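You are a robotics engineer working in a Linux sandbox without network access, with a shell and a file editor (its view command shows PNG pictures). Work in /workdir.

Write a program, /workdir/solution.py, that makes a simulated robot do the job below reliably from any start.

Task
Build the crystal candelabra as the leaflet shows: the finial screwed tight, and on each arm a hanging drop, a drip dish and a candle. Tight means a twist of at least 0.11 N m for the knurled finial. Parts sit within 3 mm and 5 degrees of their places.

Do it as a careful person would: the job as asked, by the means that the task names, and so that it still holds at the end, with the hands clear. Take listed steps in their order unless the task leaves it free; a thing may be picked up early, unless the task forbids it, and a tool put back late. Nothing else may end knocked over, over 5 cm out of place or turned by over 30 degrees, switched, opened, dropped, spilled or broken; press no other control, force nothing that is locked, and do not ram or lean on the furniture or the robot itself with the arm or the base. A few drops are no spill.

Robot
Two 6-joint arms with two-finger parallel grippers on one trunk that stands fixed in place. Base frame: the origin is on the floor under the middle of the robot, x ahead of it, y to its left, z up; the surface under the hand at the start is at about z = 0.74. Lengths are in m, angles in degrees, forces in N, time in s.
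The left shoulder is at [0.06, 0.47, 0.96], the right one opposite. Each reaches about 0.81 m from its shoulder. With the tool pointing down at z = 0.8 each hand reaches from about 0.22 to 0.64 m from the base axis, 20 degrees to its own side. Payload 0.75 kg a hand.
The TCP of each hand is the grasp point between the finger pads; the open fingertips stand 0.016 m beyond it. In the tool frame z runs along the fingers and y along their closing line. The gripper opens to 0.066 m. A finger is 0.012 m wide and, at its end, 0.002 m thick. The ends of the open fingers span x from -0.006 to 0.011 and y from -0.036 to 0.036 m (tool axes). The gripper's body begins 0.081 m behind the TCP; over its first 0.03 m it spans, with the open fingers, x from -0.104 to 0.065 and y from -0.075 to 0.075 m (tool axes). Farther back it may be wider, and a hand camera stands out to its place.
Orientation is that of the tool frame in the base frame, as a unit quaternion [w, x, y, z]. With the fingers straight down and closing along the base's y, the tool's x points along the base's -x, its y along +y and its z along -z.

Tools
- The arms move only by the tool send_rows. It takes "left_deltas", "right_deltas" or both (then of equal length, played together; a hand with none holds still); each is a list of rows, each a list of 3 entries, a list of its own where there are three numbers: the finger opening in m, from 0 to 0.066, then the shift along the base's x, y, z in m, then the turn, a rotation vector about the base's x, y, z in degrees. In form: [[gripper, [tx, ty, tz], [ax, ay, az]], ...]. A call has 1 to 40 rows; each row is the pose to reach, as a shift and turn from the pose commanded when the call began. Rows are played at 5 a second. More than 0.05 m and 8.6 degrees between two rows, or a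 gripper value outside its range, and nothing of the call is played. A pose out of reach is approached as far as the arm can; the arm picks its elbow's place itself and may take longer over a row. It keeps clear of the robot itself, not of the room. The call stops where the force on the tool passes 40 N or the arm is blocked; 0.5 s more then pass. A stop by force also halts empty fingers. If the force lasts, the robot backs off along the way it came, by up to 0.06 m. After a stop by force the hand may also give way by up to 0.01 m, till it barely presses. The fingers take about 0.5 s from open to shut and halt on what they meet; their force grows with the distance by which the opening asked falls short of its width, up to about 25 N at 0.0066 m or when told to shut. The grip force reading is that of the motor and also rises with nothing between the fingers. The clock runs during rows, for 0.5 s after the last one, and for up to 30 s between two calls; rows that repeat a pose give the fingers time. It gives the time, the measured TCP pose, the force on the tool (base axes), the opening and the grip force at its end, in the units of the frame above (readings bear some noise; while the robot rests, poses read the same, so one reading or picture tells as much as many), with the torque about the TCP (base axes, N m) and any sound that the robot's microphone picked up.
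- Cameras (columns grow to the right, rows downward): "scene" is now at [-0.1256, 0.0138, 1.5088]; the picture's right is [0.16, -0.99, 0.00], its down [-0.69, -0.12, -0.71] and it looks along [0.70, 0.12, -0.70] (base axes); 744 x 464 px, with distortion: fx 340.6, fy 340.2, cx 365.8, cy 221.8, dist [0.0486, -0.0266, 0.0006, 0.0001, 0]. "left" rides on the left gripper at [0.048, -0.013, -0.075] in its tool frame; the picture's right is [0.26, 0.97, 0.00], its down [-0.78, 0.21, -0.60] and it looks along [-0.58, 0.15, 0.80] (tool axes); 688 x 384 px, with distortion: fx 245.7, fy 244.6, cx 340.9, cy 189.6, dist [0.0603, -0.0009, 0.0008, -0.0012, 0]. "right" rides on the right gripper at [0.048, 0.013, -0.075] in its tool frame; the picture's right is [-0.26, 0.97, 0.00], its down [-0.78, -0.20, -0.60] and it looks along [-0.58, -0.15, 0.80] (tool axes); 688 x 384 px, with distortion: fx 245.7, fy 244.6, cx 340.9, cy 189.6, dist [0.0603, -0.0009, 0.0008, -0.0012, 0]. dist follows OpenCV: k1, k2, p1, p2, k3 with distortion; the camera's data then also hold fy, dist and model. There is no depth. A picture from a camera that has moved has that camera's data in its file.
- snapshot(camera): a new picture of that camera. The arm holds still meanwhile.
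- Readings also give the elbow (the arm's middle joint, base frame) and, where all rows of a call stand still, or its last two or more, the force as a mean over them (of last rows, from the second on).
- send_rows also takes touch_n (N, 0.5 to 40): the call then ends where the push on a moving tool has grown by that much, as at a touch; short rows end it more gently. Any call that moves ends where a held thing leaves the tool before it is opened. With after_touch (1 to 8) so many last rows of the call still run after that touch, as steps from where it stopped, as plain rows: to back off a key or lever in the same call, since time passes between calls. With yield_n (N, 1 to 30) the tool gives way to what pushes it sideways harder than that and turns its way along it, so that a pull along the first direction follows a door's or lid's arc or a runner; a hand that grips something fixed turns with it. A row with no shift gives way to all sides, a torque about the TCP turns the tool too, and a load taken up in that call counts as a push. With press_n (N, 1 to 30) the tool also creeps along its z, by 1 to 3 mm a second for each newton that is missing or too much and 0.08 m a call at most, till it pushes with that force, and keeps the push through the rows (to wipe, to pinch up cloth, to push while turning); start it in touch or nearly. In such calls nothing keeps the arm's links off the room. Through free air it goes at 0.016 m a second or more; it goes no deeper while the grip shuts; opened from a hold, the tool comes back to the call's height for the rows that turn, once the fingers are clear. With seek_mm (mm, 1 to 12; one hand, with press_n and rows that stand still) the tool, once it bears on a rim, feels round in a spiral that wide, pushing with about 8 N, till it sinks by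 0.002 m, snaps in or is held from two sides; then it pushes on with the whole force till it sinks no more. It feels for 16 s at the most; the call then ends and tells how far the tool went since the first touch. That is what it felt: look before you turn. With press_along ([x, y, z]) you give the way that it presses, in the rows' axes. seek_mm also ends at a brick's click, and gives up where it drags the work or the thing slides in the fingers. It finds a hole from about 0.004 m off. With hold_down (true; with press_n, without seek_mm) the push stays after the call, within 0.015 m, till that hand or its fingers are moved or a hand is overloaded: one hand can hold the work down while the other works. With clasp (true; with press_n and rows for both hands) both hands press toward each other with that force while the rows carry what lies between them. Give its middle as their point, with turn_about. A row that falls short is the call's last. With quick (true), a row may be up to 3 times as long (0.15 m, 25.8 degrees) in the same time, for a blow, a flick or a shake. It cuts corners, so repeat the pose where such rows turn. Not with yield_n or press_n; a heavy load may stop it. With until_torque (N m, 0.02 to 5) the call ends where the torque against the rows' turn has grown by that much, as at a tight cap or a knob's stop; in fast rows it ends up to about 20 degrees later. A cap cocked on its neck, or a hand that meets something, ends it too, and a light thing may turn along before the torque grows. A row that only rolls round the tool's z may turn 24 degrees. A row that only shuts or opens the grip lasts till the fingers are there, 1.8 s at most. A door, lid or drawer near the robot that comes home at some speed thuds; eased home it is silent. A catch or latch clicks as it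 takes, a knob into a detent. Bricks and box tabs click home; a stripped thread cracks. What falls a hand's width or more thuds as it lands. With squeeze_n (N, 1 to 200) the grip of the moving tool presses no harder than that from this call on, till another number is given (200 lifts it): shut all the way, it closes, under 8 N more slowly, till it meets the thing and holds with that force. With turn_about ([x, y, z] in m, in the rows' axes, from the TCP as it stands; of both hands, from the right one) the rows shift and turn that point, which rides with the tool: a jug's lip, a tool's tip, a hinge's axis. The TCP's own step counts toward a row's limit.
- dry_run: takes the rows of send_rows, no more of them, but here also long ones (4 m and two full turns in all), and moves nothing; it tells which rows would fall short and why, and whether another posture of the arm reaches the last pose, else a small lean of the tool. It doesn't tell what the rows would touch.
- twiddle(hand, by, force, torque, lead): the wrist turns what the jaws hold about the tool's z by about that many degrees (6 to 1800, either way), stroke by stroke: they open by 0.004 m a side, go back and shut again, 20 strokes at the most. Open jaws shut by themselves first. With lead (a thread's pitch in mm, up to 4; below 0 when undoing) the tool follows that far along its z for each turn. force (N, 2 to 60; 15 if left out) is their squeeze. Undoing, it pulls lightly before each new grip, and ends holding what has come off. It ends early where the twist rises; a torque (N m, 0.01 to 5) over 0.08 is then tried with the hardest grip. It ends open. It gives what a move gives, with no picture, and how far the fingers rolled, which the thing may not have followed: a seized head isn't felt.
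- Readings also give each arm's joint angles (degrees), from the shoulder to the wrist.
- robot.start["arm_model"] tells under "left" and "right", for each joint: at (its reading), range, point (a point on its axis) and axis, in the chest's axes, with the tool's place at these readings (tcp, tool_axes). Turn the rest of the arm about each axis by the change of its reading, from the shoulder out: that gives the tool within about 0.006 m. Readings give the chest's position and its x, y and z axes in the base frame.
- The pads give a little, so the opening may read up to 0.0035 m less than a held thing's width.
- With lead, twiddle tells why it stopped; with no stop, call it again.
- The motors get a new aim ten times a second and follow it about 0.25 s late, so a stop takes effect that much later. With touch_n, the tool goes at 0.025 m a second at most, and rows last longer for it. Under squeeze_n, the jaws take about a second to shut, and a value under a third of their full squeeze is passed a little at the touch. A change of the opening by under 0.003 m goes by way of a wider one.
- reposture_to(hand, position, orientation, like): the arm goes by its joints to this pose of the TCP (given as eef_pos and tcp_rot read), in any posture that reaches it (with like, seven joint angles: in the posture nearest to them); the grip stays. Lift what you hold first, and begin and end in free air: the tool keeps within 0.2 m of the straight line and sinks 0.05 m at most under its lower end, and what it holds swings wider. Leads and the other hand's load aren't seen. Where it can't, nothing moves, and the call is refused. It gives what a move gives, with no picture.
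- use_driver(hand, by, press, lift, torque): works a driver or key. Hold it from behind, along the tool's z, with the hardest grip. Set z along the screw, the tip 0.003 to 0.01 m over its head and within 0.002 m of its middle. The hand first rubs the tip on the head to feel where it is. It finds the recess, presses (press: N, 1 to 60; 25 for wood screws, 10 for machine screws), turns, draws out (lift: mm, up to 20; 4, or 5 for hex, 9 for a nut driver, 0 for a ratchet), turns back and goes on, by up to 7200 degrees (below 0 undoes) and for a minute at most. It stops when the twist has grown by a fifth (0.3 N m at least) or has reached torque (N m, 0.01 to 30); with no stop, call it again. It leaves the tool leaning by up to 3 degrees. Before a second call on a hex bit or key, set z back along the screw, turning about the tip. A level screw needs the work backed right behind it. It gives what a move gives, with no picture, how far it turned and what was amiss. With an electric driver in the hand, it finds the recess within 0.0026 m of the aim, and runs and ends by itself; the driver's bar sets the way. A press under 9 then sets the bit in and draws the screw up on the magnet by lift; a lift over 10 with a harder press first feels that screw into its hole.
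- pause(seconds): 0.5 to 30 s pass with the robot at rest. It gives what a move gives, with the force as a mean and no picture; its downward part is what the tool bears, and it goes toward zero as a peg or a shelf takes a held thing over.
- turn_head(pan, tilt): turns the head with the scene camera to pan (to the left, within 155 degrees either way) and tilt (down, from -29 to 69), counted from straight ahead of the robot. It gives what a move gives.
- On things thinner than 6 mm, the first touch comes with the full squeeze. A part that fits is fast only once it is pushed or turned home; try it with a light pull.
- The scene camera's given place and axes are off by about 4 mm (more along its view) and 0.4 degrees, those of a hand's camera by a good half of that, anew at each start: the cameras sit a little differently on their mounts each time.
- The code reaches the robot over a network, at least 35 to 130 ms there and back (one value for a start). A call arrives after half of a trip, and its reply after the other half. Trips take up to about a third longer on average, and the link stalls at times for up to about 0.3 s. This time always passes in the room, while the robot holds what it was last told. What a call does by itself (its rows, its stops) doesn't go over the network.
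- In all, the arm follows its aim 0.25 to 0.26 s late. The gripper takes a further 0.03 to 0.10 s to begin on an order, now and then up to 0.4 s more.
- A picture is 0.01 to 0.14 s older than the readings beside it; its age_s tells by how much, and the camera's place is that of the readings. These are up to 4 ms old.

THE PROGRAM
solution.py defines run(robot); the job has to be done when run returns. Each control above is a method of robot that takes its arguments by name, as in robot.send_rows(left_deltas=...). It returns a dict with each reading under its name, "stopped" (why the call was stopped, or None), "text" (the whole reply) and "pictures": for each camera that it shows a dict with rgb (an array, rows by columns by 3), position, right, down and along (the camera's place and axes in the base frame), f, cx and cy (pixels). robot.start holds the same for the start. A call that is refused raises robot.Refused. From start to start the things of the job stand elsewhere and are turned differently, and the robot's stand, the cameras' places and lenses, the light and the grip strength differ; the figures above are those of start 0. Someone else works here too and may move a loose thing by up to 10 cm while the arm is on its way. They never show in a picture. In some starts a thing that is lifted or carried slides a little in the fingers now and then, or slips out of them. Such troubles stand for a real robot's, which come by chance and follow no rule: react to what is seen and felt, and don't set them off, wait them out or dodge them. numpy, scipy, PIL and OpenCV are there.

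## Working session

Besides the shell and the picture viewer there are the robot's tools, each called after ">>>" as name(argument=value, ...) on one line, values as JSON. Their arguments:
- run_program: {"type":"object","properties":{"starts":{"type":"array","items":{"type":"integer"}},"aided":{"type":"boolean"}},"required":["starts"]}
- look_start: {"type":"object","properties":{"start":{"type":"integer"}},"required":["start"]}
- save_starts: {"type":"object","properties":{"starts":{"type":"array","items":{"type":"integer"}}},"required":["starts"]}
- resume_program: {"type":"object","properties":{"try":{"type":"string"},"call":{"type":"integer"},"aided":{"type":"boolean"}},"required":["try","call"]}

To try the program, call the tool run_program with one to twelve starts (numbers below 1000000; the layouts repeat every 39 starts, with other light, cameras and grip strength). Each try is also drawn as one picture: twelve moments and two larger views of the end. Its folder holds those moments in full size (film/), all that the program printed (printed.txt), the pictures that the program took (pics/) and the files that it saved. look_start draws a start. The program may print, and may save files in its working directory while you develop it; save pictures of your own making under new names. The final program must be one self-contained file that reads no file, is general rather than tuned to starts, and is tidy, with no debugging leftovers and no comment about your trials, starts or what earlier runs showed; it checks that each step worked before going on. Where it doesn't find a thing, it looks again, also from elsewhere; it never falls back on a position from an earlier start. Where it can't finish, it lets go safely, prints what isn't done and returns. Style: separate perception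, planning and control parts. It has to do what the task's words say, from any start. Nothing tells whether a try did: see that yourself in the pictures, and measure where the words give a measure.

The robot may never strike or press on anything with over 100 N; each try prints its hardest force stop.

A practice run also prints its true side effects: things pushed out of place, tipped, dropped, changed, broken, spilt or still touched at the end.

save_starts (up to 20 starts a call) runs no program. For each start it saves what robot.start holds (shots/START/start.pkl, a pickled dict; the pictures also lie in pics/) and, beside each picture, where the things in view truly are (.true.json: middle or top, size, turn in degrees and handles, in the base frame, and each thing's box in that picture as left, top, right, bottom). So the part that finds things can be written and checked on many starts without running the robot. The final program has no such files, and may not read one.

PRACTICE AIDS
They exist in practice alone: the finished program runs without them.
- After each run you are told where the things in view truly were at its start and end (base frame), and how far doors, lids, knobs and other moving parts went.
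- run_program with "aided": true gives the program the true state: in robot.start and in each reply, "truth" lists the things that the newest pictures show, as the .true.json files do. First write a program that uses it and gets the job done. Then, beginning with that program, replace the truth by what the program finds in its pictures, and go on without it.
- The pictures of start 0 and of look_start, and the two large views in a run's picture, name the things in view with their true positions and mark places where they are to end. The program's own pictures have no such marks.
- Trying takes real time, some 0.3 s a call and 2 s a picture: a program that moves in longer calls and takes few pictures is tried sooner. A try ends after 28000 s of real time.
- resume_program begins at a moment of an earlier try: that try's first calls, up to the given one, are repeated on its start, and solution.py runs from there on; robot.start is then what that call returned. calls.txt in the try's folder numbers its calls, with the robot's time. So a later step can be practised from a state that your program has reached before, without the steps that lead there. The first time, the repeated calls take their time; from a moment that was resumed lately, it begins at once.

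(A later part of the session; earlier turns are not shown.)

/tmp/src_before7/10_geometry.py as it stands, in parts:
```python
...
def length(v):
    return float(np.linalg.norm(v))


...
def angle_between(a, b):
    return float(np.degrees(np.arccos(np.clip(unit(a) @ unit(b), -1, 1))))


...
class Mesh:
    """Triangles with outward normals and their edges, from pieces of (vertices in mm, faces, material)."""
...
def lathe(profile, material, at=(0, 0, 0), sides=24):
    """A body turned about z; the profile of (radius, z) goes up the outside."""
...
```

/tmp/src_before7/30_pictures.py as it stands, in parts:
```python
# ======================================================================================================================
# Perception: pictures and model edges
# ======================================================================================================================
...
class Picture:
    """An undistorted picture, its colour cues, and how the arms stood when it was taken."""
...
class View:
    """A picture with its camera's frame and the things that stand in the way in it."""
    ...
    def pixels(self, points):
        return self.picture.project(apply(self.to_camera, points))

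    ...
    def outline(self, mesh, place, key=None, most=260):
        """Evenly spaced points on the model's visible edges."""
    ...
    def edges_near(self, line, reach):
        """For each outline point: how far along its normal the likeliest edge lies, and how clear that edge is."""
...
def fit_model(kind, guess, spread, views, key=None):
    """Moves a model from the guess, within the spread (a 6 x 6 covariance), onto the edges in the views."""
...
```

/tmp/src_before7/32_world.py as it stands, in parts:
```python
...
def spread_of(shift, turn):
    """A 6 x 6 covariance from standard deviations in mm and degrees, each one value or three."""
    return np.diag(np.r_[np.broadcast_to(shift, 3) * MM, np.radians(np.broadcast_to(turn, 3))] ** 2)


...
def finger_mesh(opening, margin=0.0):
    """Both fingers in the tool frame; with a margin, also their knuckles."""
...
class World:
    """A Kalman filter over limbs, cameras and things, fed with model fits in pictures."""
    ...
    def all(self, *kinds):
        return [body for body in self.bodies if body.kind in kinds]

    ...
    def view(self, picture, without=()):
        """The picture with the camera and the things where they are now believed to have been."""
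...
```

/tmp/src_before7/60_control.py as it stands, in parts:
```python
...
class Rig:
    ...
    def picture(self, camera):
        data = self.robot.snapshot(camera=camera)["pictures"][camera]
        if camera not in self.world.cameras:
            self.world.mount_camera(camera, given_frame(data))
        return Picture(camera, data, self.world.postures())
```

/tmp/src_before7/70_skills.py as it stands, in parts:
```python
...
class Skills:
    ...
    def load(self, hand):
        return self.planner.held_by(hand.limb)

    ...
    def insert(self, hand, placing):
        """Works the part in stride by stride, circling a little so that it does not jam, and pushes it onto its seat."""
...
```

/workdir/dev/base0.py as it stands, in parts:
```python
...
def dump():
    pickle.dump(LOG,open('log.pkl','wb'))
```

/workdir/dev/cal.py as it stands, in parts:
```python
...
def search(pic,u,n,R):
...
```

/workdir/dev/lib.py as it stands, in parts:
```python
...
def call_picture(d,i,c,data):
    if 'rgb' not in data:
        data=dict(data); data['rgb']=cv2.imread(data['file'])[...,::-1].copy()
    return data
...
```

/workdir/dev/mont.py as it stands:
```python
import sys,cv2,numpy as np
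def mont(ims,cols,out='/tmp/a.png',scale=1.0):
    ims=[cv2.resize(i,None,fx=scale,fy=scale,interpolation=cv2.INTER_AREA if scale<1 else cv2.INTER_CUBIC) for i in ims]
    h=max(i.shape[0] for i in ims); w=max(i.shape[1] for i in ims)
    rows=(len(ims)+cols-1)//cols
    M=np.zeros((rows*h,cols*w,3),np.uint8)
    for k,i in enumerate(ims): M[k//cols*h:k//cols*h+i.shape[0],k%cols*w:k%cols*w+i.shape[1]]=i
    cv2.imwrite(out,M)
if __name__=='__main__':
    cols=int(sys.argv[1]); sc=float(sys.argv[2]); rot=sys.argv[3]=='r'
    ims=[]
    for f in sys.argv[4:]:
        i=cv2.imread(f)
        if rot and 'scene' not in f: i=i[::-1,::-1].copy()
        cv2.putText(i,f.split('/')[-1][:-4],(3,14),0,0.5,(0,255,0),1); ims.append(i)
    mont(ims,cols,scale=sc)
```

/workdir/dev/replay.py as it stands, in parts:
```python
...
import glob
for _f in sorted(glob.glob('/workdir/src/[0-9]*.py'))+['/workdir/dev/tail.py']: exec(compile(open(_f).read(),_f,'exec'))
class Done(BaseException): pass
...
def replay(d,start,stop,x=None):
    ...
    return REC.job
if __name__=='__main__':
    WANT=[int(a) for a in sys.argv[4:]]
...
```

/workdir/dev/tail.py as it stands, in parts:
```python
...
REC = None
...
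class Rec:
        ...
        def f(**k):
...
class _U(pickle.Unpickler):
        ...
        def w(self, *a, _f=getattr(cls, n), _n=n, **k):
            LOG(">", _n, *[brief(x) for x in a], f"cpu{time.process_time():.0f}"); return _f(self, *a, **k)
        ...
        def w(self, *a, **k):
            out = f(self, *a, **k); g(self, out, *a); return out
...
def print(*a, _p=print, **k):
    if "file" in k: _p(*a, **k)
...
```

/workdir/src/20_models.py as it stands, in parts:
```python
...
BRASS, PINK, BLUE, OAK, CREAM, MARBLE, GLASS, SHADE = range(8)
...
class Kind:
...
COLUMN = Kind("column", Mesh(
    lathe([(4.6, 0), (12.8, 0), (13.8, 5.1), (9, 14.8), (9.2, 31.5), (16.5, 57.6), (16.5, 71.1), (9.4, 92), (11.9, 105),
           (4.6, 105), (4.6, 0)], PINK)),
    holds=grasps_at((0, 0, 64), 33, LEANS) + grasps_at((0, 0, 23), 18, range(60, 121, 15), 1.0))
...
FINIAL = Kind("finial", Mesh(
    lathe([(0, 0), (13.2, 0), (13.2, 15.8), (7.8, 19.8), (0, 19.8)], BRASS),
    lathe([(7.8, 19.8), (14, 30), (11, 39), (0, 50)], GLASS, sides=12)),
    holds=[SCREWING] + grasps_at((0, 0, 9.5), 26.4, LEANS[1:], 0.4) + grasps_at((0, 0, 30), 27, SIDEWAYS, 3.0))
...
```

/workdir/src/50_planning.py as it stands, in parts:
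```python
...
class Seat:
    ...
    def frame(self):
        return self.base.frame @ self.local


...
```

View /tmp/a.png

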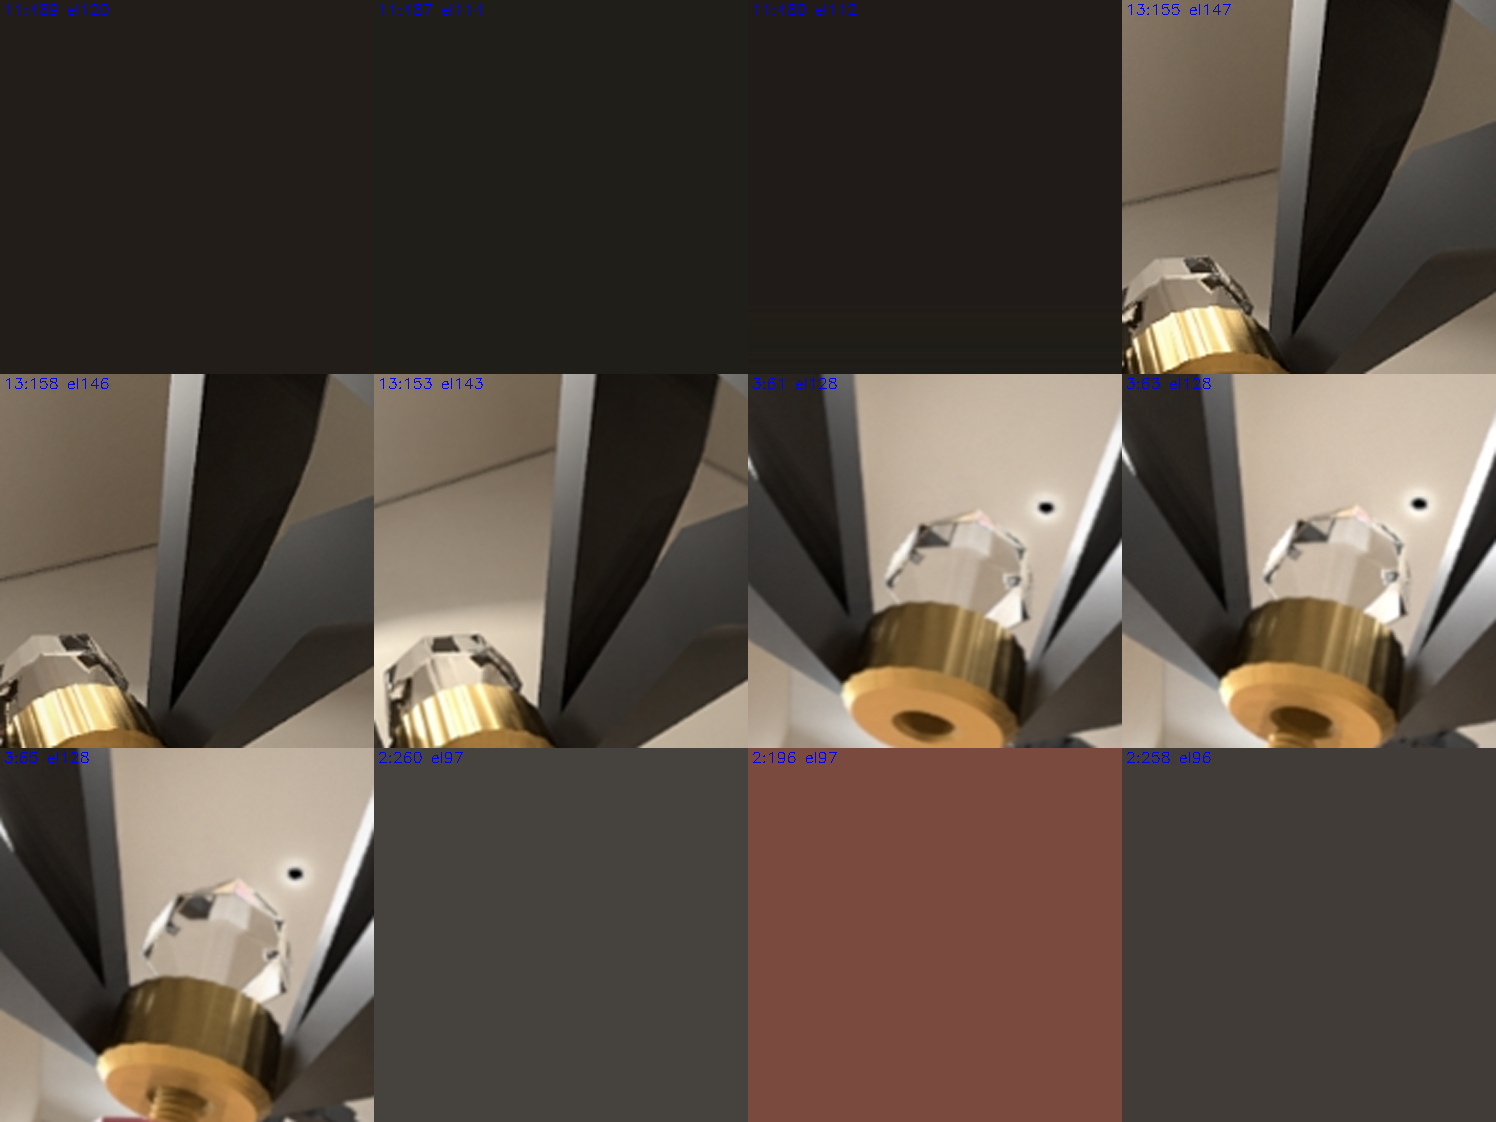

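```bash
cd /workdir; sed -n 161,296p src/30_pictures.py; cat > /tmp/g.py <<'E'
import sys; sys.argv=['x']
src=open('/workdir/dev/replay.py').read().replace('/workdir/src/','/tmp/src_before7/').replace("__name__=='__main__'","0")
import re
exec(src)
OUT=[]
_m=World.measure
def m(w,view,body,*a):
    if body.kind is FINIAL and view.picture.camera!='scene' and length(body.middle-view.frame[:3,3])<0.22 and (not OUT or OUT[-1]['id']!=(R,REC.count)):
        r=_m(w,view,body,*a)
        if r[0] is not None and r[0].points>25:
            d=REC.C[REC.count-REC.base][2]['pictures'][view.picture.camera]
            OUT.append(dict(id=(R,REC.count),data={k:v for k,v in d.items() if k!='rgb'},cam=view.frame.copy(),guess=r[0].frame,tool=w.limbs[view.picture.camera].frame,opening=w.limbs[view.picture.camera].opening,held=isinstance(body.parent,Limb),col=w.all(COLUMN)[0].frame,colon=w.all(COLUMN)[0].parent is not None))
        return r
    return _m(w,view,body,*a)
World.measure=m
LOG=lambda *a:None
for R in ['021_start11','021_start13','021_start3','021_start2','021_start19','021_start26','021_start33','021_start4','021_start9']:
    L=open(f'/workdir/runs/{R}/log.txt').read(); a=int(re.search(r'\[(\d+)\] > take \[.fini',L).group(1)); b=int(re.search(r'\[(\d+)\] > release \w+ fini',L).group(1))
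    try: replay(R,a,b+14)
    except Exception as e: sys.stdout.write(repr(e)+'\n')
pickle.dump(OUT,open('/tmp/fin.pkl','wb')); sys.stdout.write(f'{len(OUT)}\n')
E
python /tmp/g.py
```

```text
    def outline(self, mesh, place, key=None, most=260):
        """Evenly spaced points on the model's visible edges."""
        local = self.to_camera @ place
        facing = mesh.normals @ inverse(local)[:3, 3] > mesh.offsets
        first, second = facing[mesh.beside].T
        vertices = apply(local, mesh.vertices)
        edges = np.flatnonzero(((first != second) | (first & mesh.sharp)) & (vertices[mesh.edges, 2] > 0.03).any(1))
        ends = vertices[mesh.edges[edges]]
        behind = np.maximum(0.03 - ends[..., 2:], 0) / np.maximum(np.abs(ends[:, ::-1, 2:] - ends[..., 2:]), 1e-9)
        ends = ends + behind * (ends[:, ::-1] - ends)
        runs = np.diff(self.picture.project(ends), axis=1)[:, 0]
        marks = np.r_[0, np.cumsum(np.linalg.norm(runs, axis=1))]
        at = np.arange(1, marks[-1], np.clip(marks[-1] / most, 2, 8))
        k = np.searchsorted(marks, at) - 1
        share = (at - marks[k]) / (marks[k + 1] - marks[k])
        weights = np.c_[1 - share, share] / ends[k, :, 2]
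        points = (ends[k] * weights[..., None]).sum(1) / weights.sum(1, keepdims=True)
        pixels, normals = self.picture.project(points), unit(runs[k])[:, ::-1] * [1, -1]
        faces = np.where(first[edges], *mesh.beside[edges].T)[k]
        inward = self.picture.project(0.98 * points + 0.02 * vertices[mesh.faces[faces]].mean(1)) - pixels
        normals *= np.where((inward * normals).sum(1) > 0, -1, 1)[:, None]
        line = Outline(apply(inverse(local), points), pixels, normals, (first != second)[edges][k], mesh.material[faces])
        shown = self.picture.shows(pixels)
        line, depths = line[shown], points[shown, 2]
        if not len(line):
            return line
        beside = line.pixels + 0.3 * line.normals * line.rim[:, None]
        return line[~self.hidden(beside, depths, self.facets(mesh, place)[0], key)]

    def flow(self, points, pivot):
        """How the pixels of points move with a small shift and a small turn about the pivot: (n, 2, 6)."""
        seen = apply(self.to_camera, points)
        rows = self.frame[:3, :2].T - (seen[:, :2] / seen[:, 2:])[..., None] * self.frame[:3, 2]
        rows = rows * (self.picture.focal / seen[:, 2:])[..., None]
        return np.concatenate([rows, np.cross((points - pivot)[:, None], rows)], axis=-1)

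    def edges_near(self, line, reach):
        """For each outline point: how far along its normal the likeliest edge lies, and how clear that edge is."""
        steps = np.arange(-reach - 2, reach + 2.01, 0.5)
        places = line.pixels[:, None] + line.normals[:, None] * steps[:, None]
        sideways = 1.2 * line.normals[:, None, ::-1] * [1, -1]
        colours = sum(sample(self.picture.lab, places + k * sideways) for k in (-1, 0, 1)) / 3
        contrast = np.linalg.norm(colours[:, 6:-2] - colours[:, 2:-6], axis=-1)
        merit = np.minimum(contrast, 16) / 16
        for material in set(line.material) & set(self.picture.cues):
            mine = line.material == material
            cue = sample(self.picture.cues[material], places[mine])
            inner, outer = np.maximum(cue[:, :-8], cue[:, 2:-6]), cue[:, 8:]
            merit[mine] *= 0.3 + 0.7 * inner + np.maximum(inner - outer, 0) * line.rim[mine, None]
        steps = steps[4:-4]
        merit[:, 1:-1] *= (contrast[:, 1:-1] >= contrast[:, 2:]) & (contrast[:, 1:-1] > contrast[:, :-2])
        k = 1 + (merit * np.exp(-(steps / reach) ** 2))[:, 1:-1].argmax(1)
        rows = np.arange(len(line))
        before, peak, after = (contrast[rows, k + d] for d in (-1, 0, 1))
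        offsets = steps[k] + np.clip(0.25 * (before - after) / np.minimum(before - 2 * peak + after, -1e-6), -0.5, 0.5)
        return offsets, ramp(peak, 2, 8) * ramp(merit[rows, k], 0.05, 0.45) * np.where(line.material == GLASS, 0.3, 1)

    def likeness(self, line, pixels):
        """How well the outline matches the picture when its points lie at other pixels; one value for each set."""
        nx, ny = line.normals.T
        score = np.einsum("kni,ni->k", sample(self.picture.slope_map(None), pixels), np.c_[nx * nx - ny * ny, 2 * nx * ny])
        for material in set(line.material[line.rim]) & set(self.picture.cues):
            mine = line.rim & (line.material == material)
            score -= np.einsum("kni,ni->k", sample(self.picture.slope_map(material), pixels[:, mine]), line.normals[mine])
        return score


def best_sample(score, mean, root, rounds=6, count=500):
    """Cross-entropy search for the best vector near mean; root scales unit noise, and far-off vectors cost a little."""
    random = np.random.default_rng(0)
    centre, spread = np.zeros(root.shape[1]), np.eye(root.shape[1]) * 1.3
    for _ in range(rounds):
        noise = centre + random.normal(size=(count, len(centre))) @ spread.T
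        best = noise[np.argsort(0.004 * (noise ** 2).sum(1) - score(mean + noise @ root.T))[:count // 20]]
        centre, spread = best[:count // 60].mean(0), np.linalg.cholesky(0.8 * np.cov(best.T) + 0.12 * spread @ spread.T)
    return mean + root @ centre


@dataclass
class Fit:
    frame: np.ndarray
    step: np.ndarray  # the shift of the model's middle, and the turn about it, from the first guess
    information: np.ndarray
    pull: np.ndarray  # the information vector that belongs to it
    surprise: float  # the step's squared size in units of the spread
    points: int  # visible outline points
    support: float  # their share that lies on an edge in the picture
    colour: float  # their share that has the right colour on its inner side
    doubt: float  # how many pixels wide the search was


def fit_model(kind, guess, spread, views, key=None):
    """Moves a model from the guess, within the spread (a 6 x 6 covariance), onto the edges in the views."""
    mesh, middle = kind.mesh, apply(guess, kind.mesh.middle)
    moved = lambda step: shifted(turned_about(guess, rotation(step[3:]), middle), step[:3])
    lines = [(view, view.outline(mesh, guess, key)) for view in views if view.may_show(mesh, guess)]
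    lines = [(view, line) for view, line in lines if len(line) >= 8]
    if not lines:
        return None
    flows = [view.flow(apply(guess, line.points), middle) for view, line in lines]
    doubt = max(np.sqrt(np.einsum("nai,ij,naj->n", flow, spread, flow).mean()) for flow in flows)
    step, prior = np.zeros(6), np.linalg.inv(spread)
    if doubt > 3:
        def score(steps):
            return sum(view.likeness(line, line.pixels + (steps @ flow.reshape(-1, 6).T).reshape(len(steps), -1, 2))
                       for (view, line), flow in zip(lines, flows)) / sum(len(line) for _, line in lines)
        step = best_sample(score, step, np.linalg.cholesky(spread))
    for turn, reach in enumerate((6, 4, 3, 2.5, 2, 2) if doubt > 1.5 else (3.5, 2.5, 2)):
        frame = moved(step)
        if turn in (0, 2) and doubt > 1.5:
            lines = [(view, view.outline(mesh, frame, key)) for view, _ in lines]
            lines = [(view, line) for view, line in lines if len(line)]
        information, slope, hits, colours = np.zeros((6, 6)), np.zeros(6), [], []
        for view, line in lines:
            points = apply(frame, line.points)
            line.pixels = view.pixels(points)
            coarse = np.clip(0.095 / np.median(apply(view.to_camera, points)[:, 2]), 1, 2)  # near edges show the model's faults
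            offsets, clear = view.edges_near(line, reach * coarse)
            rows = np.einsum("na,nai->ni", line.normals, view.flow(points, middle + step[:3]))
            weights = clear / (1 + (offsets / (0.45 * reach * coarse)) ** 2) ** 2 * min(1.0, 150 / len(line)) / coarse ** 2
            information += rows.T @ (rows * weights[:, None])
            slope += rows.T @ (weights * offsets)
            hits.append(((np.abs(offsets) < 1.2 * coarse) & (clear > 0.25))[line.material != GLASS])
            for material in set(line.material) & {BRASS, PINK}:
                inner = (line.pixels - 1.5 * line.normals)[None, line.material == material]
                colours.append(sample(view.picture.cues[material], inner)[0] > 0.3)
        if kind.round:
            spinless = np.eye(6) - np.outer(*[np.r_[0, 0, 0, frame[:3, 2]]] * 2)
            information, slope = spinless @ information @ spinless, spinless @ slope
        pull = slope + information @ step
        step = np.linalg.solve(information + prior, pull)
    hits = np.concatenate(hits or [[]])
    if len(hits) < 8:
        return None
    return Fit(moved(step), step, information, pull, step @ prior @ step, len(hits), hits.mean(),
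               np.concatenate(colours).mean() if colours else 1.0, doubt)
105
```

```bash
cd /workdir; cat > /tmp/h.py <<'E'
import sys; sys.path.insert(0,'/workdir/dev')
from lib import *
D=pickle.load(open('/tmp/fin.pkl','rb'))
def mk(d):
    c=d['data']['file'].split('_')[-1][:-4]
    P=Picture(c,call_picture(None,0,c,d['data']),{})
    return View(P,d['cam'],[('f',finger_mesh(d['opening'],1.2),d['tool'])]+([('c',COLUMN.mesh,d['col'])] if d['colon'] else []))
def show(K,idx,sc=2.4,half=75):
    ims=[]
    for i in idx:
        d=D[i]; v=mk(d); f=fit_model(K,d['guess'],spread_of(1.5,3),[v],'x')
        if f is None: continue
        im=cv2.resize(v.picture.rgb[...,::-1],None,fx=sc,fy=sc,interpolation=cv2.INTER_CUBIC)
        L=v.outline(K.mesh,f.frame,'x',140)
        for u in L.pixels: cv2.circle(im,tuple(int(a) for a in ((u+0.5)*sc-0.5)*4),5,(0,160,0),-1,cv2.LINE_AA,2)
        u=L.pixels.mean(0)*sc; im=cv2.getRectSubPix(im,(int(2*half*sc),)*2,tuple(u.astype(float)))[::-1,::-1].copy()
        cv2.putText(im,f"{i} s{f.support:.2f} c{f.colour:.2f} n{f.points}",(3,14),0,.5,(255,0,0),1); ims.append(im)
    mont(ims,4)
if __name__=='__main__':
    print([(i,d['id'][0][9:],d['id'][1],round(angle_between(d['guess'][:3,2],d['cam'][:3,3]-d['guess'][:3,3])),round(length(d['cam'][:3,3]-d['guess'][:3,3])*1e3)) for i,d in enumerate(D) if length(d['cam'][:3,3]-d['guess'][:3,3])<0.125])
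E
python /tmp/h.py
```

```text
[(2, '11', 82, 23, 109), (3, '11', 85, 24, 110), (4, '11', 87, 24, 109), (5, '11', 90, 23, 109), (10, '11', 105, 23, 117), (13, '13', 74, 24, 113), (14, '13', 77, 25, 113), (15, '13', 79, 24, 113), (16, '13', 81, 24, 113), (22, '3', 52, 109, 109), (23, '3', 58, 113, 90), (24, '3', 61, 113, 90), (25, '3', 63, 112, 90), (26, '3', 65, 111, 92), (32, '2', 67, 25, 108), (33, '2', 70, 25, 111), (34, '2', 72, 26, 110), (35, '2', 74, 24, 111), (39, '2', 89, 25, 123), (42, '19', 55, 62, 105), (43, '19', 57, 62, 106), (44, '19', 59, 62, 105), (45, '19', 61, 62, 106), (46, '19', 64, 64, 106), (47, '19', 66, 62, 106), (48, '19', 72, 61, 108), (52, '19', 82, 25, 117), (54, '26', 77, 36, 121), (55, '26', 82, 45, 106), (56, '26', 85, 41, 106), (57, '26', 87, 41, 106), (58, '26', 89, 37, 105), (61, '26', 100, 24, 121), (63, '33', 74, 25, 106), (64, '33', 76, 25, 106), (65, '33', 78, 26, 107), (66, '33', 80, 25, 106), (71, '33', 94, 25, 117), (73, '4', 72, 16, 122), (74, '4', 78, 23, 103), (75, '4', 81, 26, 102), (76, '4', 83, 24, 102), (77, '4', 85, 25, 99), (78, '4', 88, 26, 100), (79, '4', 91, 24, 102), (84, '4', 106, 25, 116), (86, '9', 91, 22, 108), (87, '9', 93, 28, 101), (88, '9', 95, 28, 104), (89, '9', 97, 23, 109), (90, '9', 100, 29, 104), (91, '9', 102, 28, 103), (92, '9', 105, 29, 104), (93, '9', 108, 23, 110), (94, '9', 111, 29, 104), (95, '9', 113, 31, 105), (96, '9', 116, 32, 106), (97, '9', 119, 30, 106), (98, '9', 122, 29, 106), (99, '9', 124, 29, 107), (100, '9', 126, 27, 109)]
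```

```bash
cd /workdir; cat > /tmp/i.py <<'E'
exec(open('/tmp/h.py').read().replace("__name__=='__main__'","0"))
show(FINIAL,[2,4,10,13,22,24,43,46,55,64,76,87])
E
python /tmp/i.py
```

```text
(no output)
```

View /tmp/a.png

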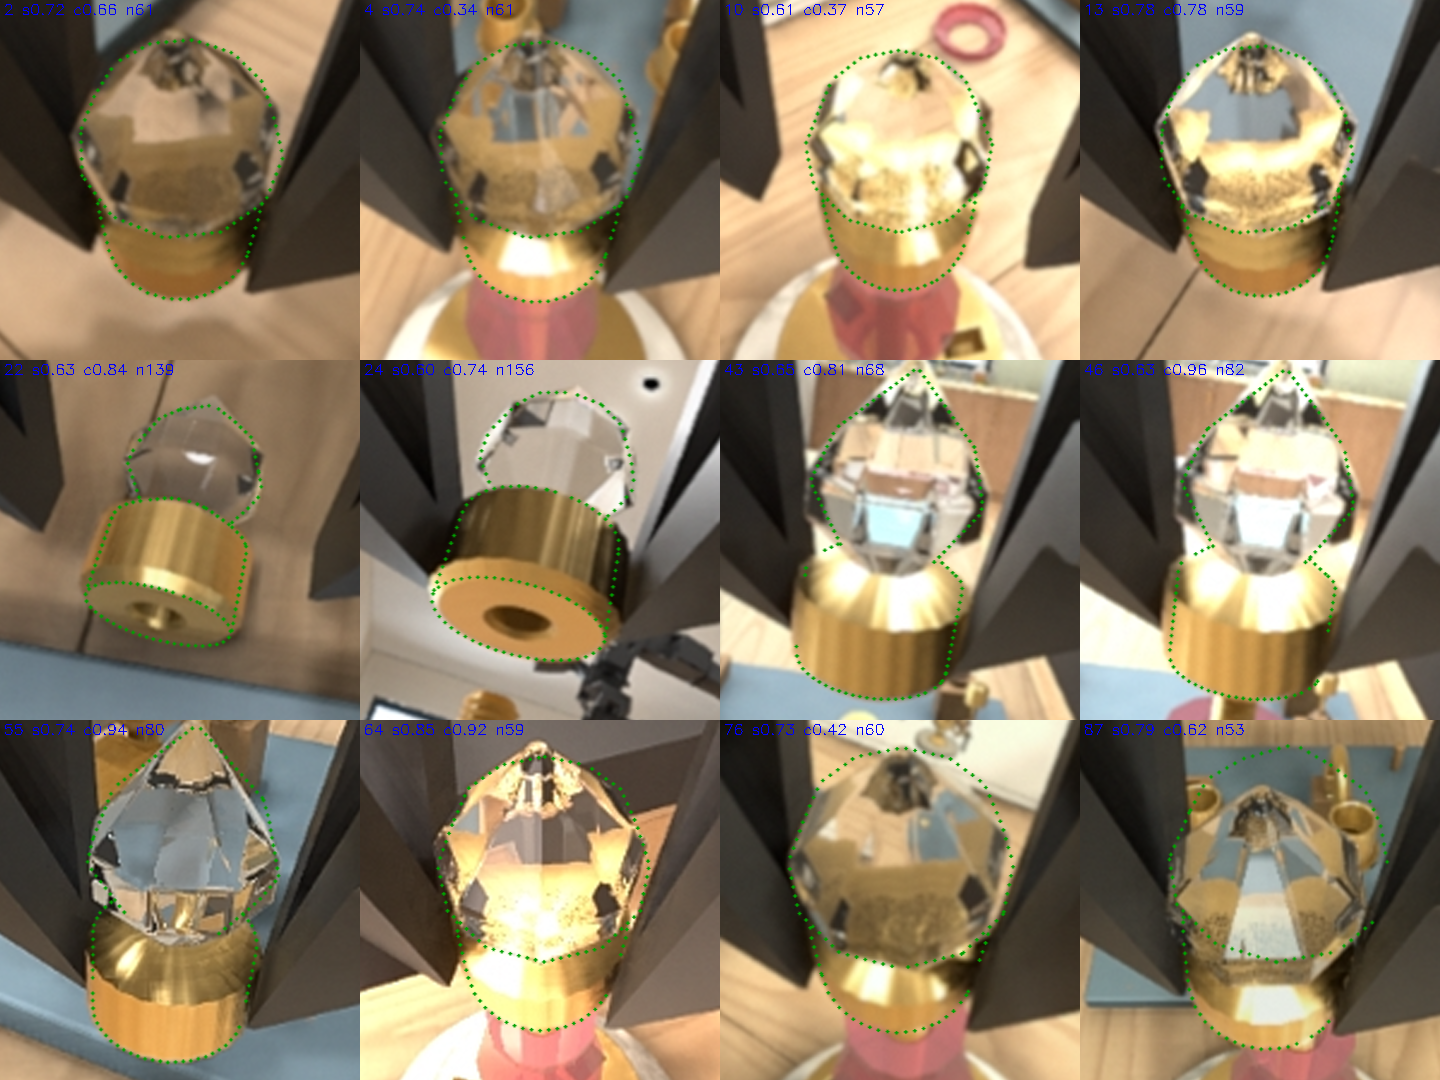

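```bash
cd /workdir; cat > /tmp/i.py <<'E'
exec(open('/tmp/h.py').read().replace("__name__=='__main__'","0"))
idx=[2,4,13,15,22,24,26,33,42,43,46,48,54,55,57,64,66,76]
V={i:mk(D[i]) for i in idx}
def kind(p):
    return Kind('f',Mesh(lathe([(0,0),(14-p[0],0),(14,p[0]),(14,p[1]),(p[2],p[3]),(0,p[3])],BRASS),lathe([(p[2],p[3]),(p[4],p[5]),(p[6],p[7]),(0,50)],GLASS,sides=12)))
def score(p,upd=False):
    K=kind(p); s=0
    for i in idx:
        f=fit_model(K,D[i]['guess'],spread_of(1.2,2),[V[i]],'x')
        if f is None: continue
        if upd: D[i]['guess']=f.frame
        L=V[i].outline(K.mesh,f.frame,'x'); o,c=V[i].edges_near(L,3); c=c/np.where(L.material==GLASS,.3,1)
        s+=(c*np.exp(-(o/1.1)**2)).mean()
    return s/len(idx)
p=np.array([1,15.8,7.8,20.5,14,31,11,39.])
for _ in range(3): best=score(p,True)
for st in (1.2,.8,.5,.5,.3):
    for j in range(8):
        for d in (st,-st):
            q=p.copy(); q[j]+=d
            if q[0]<.2: continue
            s=score(q)
            if s>best: best,p=s,q; break
    score(p,True); best=score(p); print(p,round(best,3))
show(kind(p),[2,4,10,13,22,24,43,46,55,64,76,87],2.0)
E
time python /tmp/i.py
```

```text
[ 2.2 15.8  7.8 20.5 14.  32.2 11.  39. ] 0.586
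[ 3.  15.8  7.8 19.7 14.  32.2 11.  39. ] 0.598
[ 2.5 15.8  7.8 19.7 14.  32.2 10.5 39.5] 0.605
[ 2.5 15.8  7.8 19.7 14.  32.2 10.5 39.5] 0.607
[ 2.5 15.8  7.8 19.7 14.  32.2 10.5 39.5] 0.607
real	0m50.040s
user	1m36.869s
sys	0m0.290s
```

View /tmp/a.png

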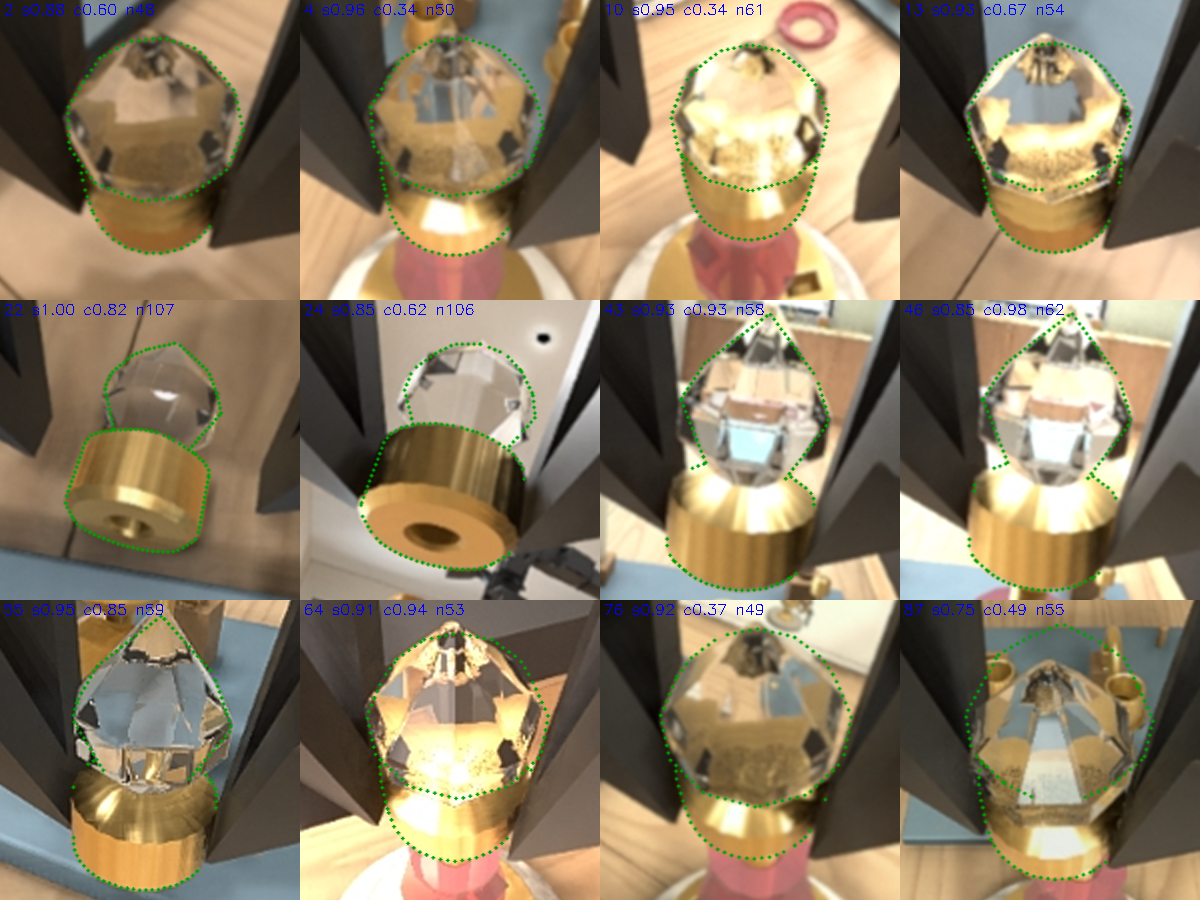

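```bash
cd /workdir; n=$(grep -n "cannot reach" runs/021_start19/log.txt | head -1 | cut -d: -f1); sed -n "$((n-14)),$((n+12))p" runs/021_start19/log.txt | cut -c1-190; echo; grep -v "slide err" runs/021_start25/log.txt | sed -n '38,62p' | cut -c1-170; echo;  n=$(grep -n "no arm finds" runs/021_start26/log.txt | head -1 | cut -d: -f1); sed -n "$((n-12)),$((n+8))p" runs/021_start26/log.txt | cut -c1-170
```

```text
[60]   press err [1.0, 1.2, -1.1] 0.2deg F [7.8, -9.2, -1.1]
[61]   look left CB8:82 colu20:86 cand17:77 drop14:77 fini24:57(0.9,1)
[61]   WATCH fini24  offset [0.7, 1.1, 2.0] depth 1.4 tilt [0.1, 0.2, 0.0]
[62]   slide err [0.3, 0.3, 0.1] 0.3deg F [4.1, -4.0, 0.0]
[63]   slide err [-0.0, 0.5, -0.2] 0.1deg F [-6.2, 6.8, -3.8]
[64]   look left CB8:83 colu20:83 cand17:83 drop14:87 fini24:59(1.0,2)
[64]   WATCH fini24  offset [-0.2, 0.5, 7.1] depth -3.7 tilt [0.4, 0.1, 0.0]
[65]   press err [0.1, 1.2, -1.6] 0.2deg F [14.5, -15.7, 3.8]
[66]   look left CB8:85 colu20:89 cand17:86 drop14:83 fini24:63(0.0,0)
[66]   WATCH fini24  offset [-0.5, 0.5, 1.7] depth 1.7 tilt [0.1, -0.1, 0.0]
[67]   slide err [0.8, -0.3, 1.6] 0.5deg F [2.1, -1.6, 0.3]
[68]   press err [-0.5, -0.3, -0.8] 0.3deg F [-19.4, 18.2, -5.7]
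[68] > release left fini24 stan10 cpu23
[70]   grip 44.8 -> 44.9 0.0
[70] SETBACK the left arm cannot reach along the line
[72]   look left CB8:93(1.8,0) colu20:81 cand18:89(4.2,0) drop14:88(1.2,2) cand17:94 fini24:55(3.4,2)
[72]   seated? fini24 [-2.0, -2.3, -1.3] tilt [0.7, 0.8, 0.0] misses 0
[72] > inspect     fini24 cpu24
[76]   look right stan10:91 CB8:97 colu20:75 drop14:88 fini24:87(3.6,1)
[78]   look right CB8:93(2.1,0) stan10:94 colu20:82 fini24:90
[78]   seated? fini24 [0.4, 0.8, -0.1] tilt [1.5, -0.1, 0.0] misses 0
[78] > screw fini24 cpu24
[80]   look right stan10:94 CB8:98 colu20:88 cand17:91(1.0,0) !fini24:60/c51/s1/n45 !fini24:60/c53/s0/n45
[81]   slide err [-0.8, -0.1, -1.4] 0.2deg F [8.6, 13.2, 4.0]
[82]   look right stan10:95 CB8:98 colu20:77 AB9:67(1.7,0) cand17:92 fini24:77(1.5,1)
[83]   slide err [-1.0, -0.4, -0.8] 0.1deg F [-2.8, -3.2, -4.1]
[85]   slide err [0.5, 0.3, 1.3] 0.2deg F [-3.4, -5.0, -2.2]

[27]   look right AB9:87(4.8,0) arm11:81(1.3,0) arm12:84(1.6,0) !colu20:39/c31/s1/n80 !stan10:18/c25/s6/n136 !stan10:36/c52/s13/n152
[27] SETBACK the stand is no longer where it was
[29]   grip 45.0 -> 45.3 0.0
[30] checkpoint
[30] > find_stand_again stan10 cpu20
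[31]   look scene AB9:94 CB8:93(1.3,0) stan10:91(1.4,0) arm11:86 arm12:84 arm13:85(1.3,0) dish22:97 dish23:84(1.2,1) colu20:88(1.4,0) drop14:86 drop15:87 drop16:80(1.3,0)
[34]   look scene CB8:94 AB9:94 stan10:92(2.3,0) arm11:86 arm12:84 arm13:84 dish22:96(1.1,0) dish23:83(1.2,0) dish21:96 colu20:88 cand18:93(1.4,0) cand19:90 drop15:87 dro
[34]   look scene CB8:94 AB9:94 stan10:91(2.1,0) arm11:86 arm12:85 arm13:85 dish22:95(1.1,0) dish23:84(1.2,0) dish21:95 colu20:88 cand18:96 cand19:90 drop15:87 drop16:80 
[34] > slide_stand stan10  cpu23
[34] SETBACK no arm finds a free way there
[34] checkpoint
[34] > slide_stand stan10  cpu23
[34] SETBACK no arm finds a free way there
[34] checkpoint
[34] > slide_stand stan10  cpu23
[34] SETBACK no arm finds a free way there
[34] checkpoint
[34] > slide_stand stan10  cpu23
[34] SETBACK no arm finds a free way there
[34] checkpoint
[34] > slide_stand stan10  cpu23
[34] SETBACK no arm finds a free way there
[34] checkpoint
[34] > slide_stand stan10  cpu23
[34] SETBACK no arm finds a free way there

[297] checkpoint
[297] > take ['drop15', 'drop16']  cpu57
[298] > close_in right drop15 <right c1.0 w15 h0.0 lean0 tool0 at[0.311, -0.304, 0.838]> cpu57
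[299]   look right CB8:96 dish23:76 cand17:88 drop16:93 dish21:62 drop15:96
[300]   slide err [0.5, 0.2, 1.9] 0.4deg F [1.0, 1.3, -0.1]
[301]   look right CB8:95 dish23:74 drop16:82(1.0,1) cand17:87(1.0,0) drop15:95
[302]   slide err [-0.1, -0.1, 0.8] 0.1deg F [-0.9, -1.3, -2.8]
[303]   grip 0.0 -> 13.8 33.2
[304]   slide err [-0.6, -0.6, -1.6] 0.2deg F [-3.4, -2.0, -3.5]
[305]   look right CB8:97 dish23:74 cand17:88 drop16:93 stan10:100 !drop15:78/c51/s2/n51 !drop15:75/c46/s2/n48
[305] checkpoint
[305] > put right <right c0.6 w15 h0.0 lean0 tool2 at[0.203, 0.077, 0.894]> cpu58
[305] SETBACK no arm finds a free way there
[305] checkpoint
[305] > put right <right c0.6 w15 h0.0 lean0 tool2 at[0.203, 0.077, 0.894]> cpu58
[305] SETBACK no arm finds a free way there
[305] checkpoint
[305] > put right <right c0.6 w15 h0.0 lean0 tool2 at[0.203, 0.077, 0.894]> cpu59
[305] SETBACK no arm finds a free way there
[305] checkpoint
[305] > pass_on right <left c2.7 w18 h0.0 lean75 tool41 at[0.357, -0.088, 1.016]>  cpu59
```

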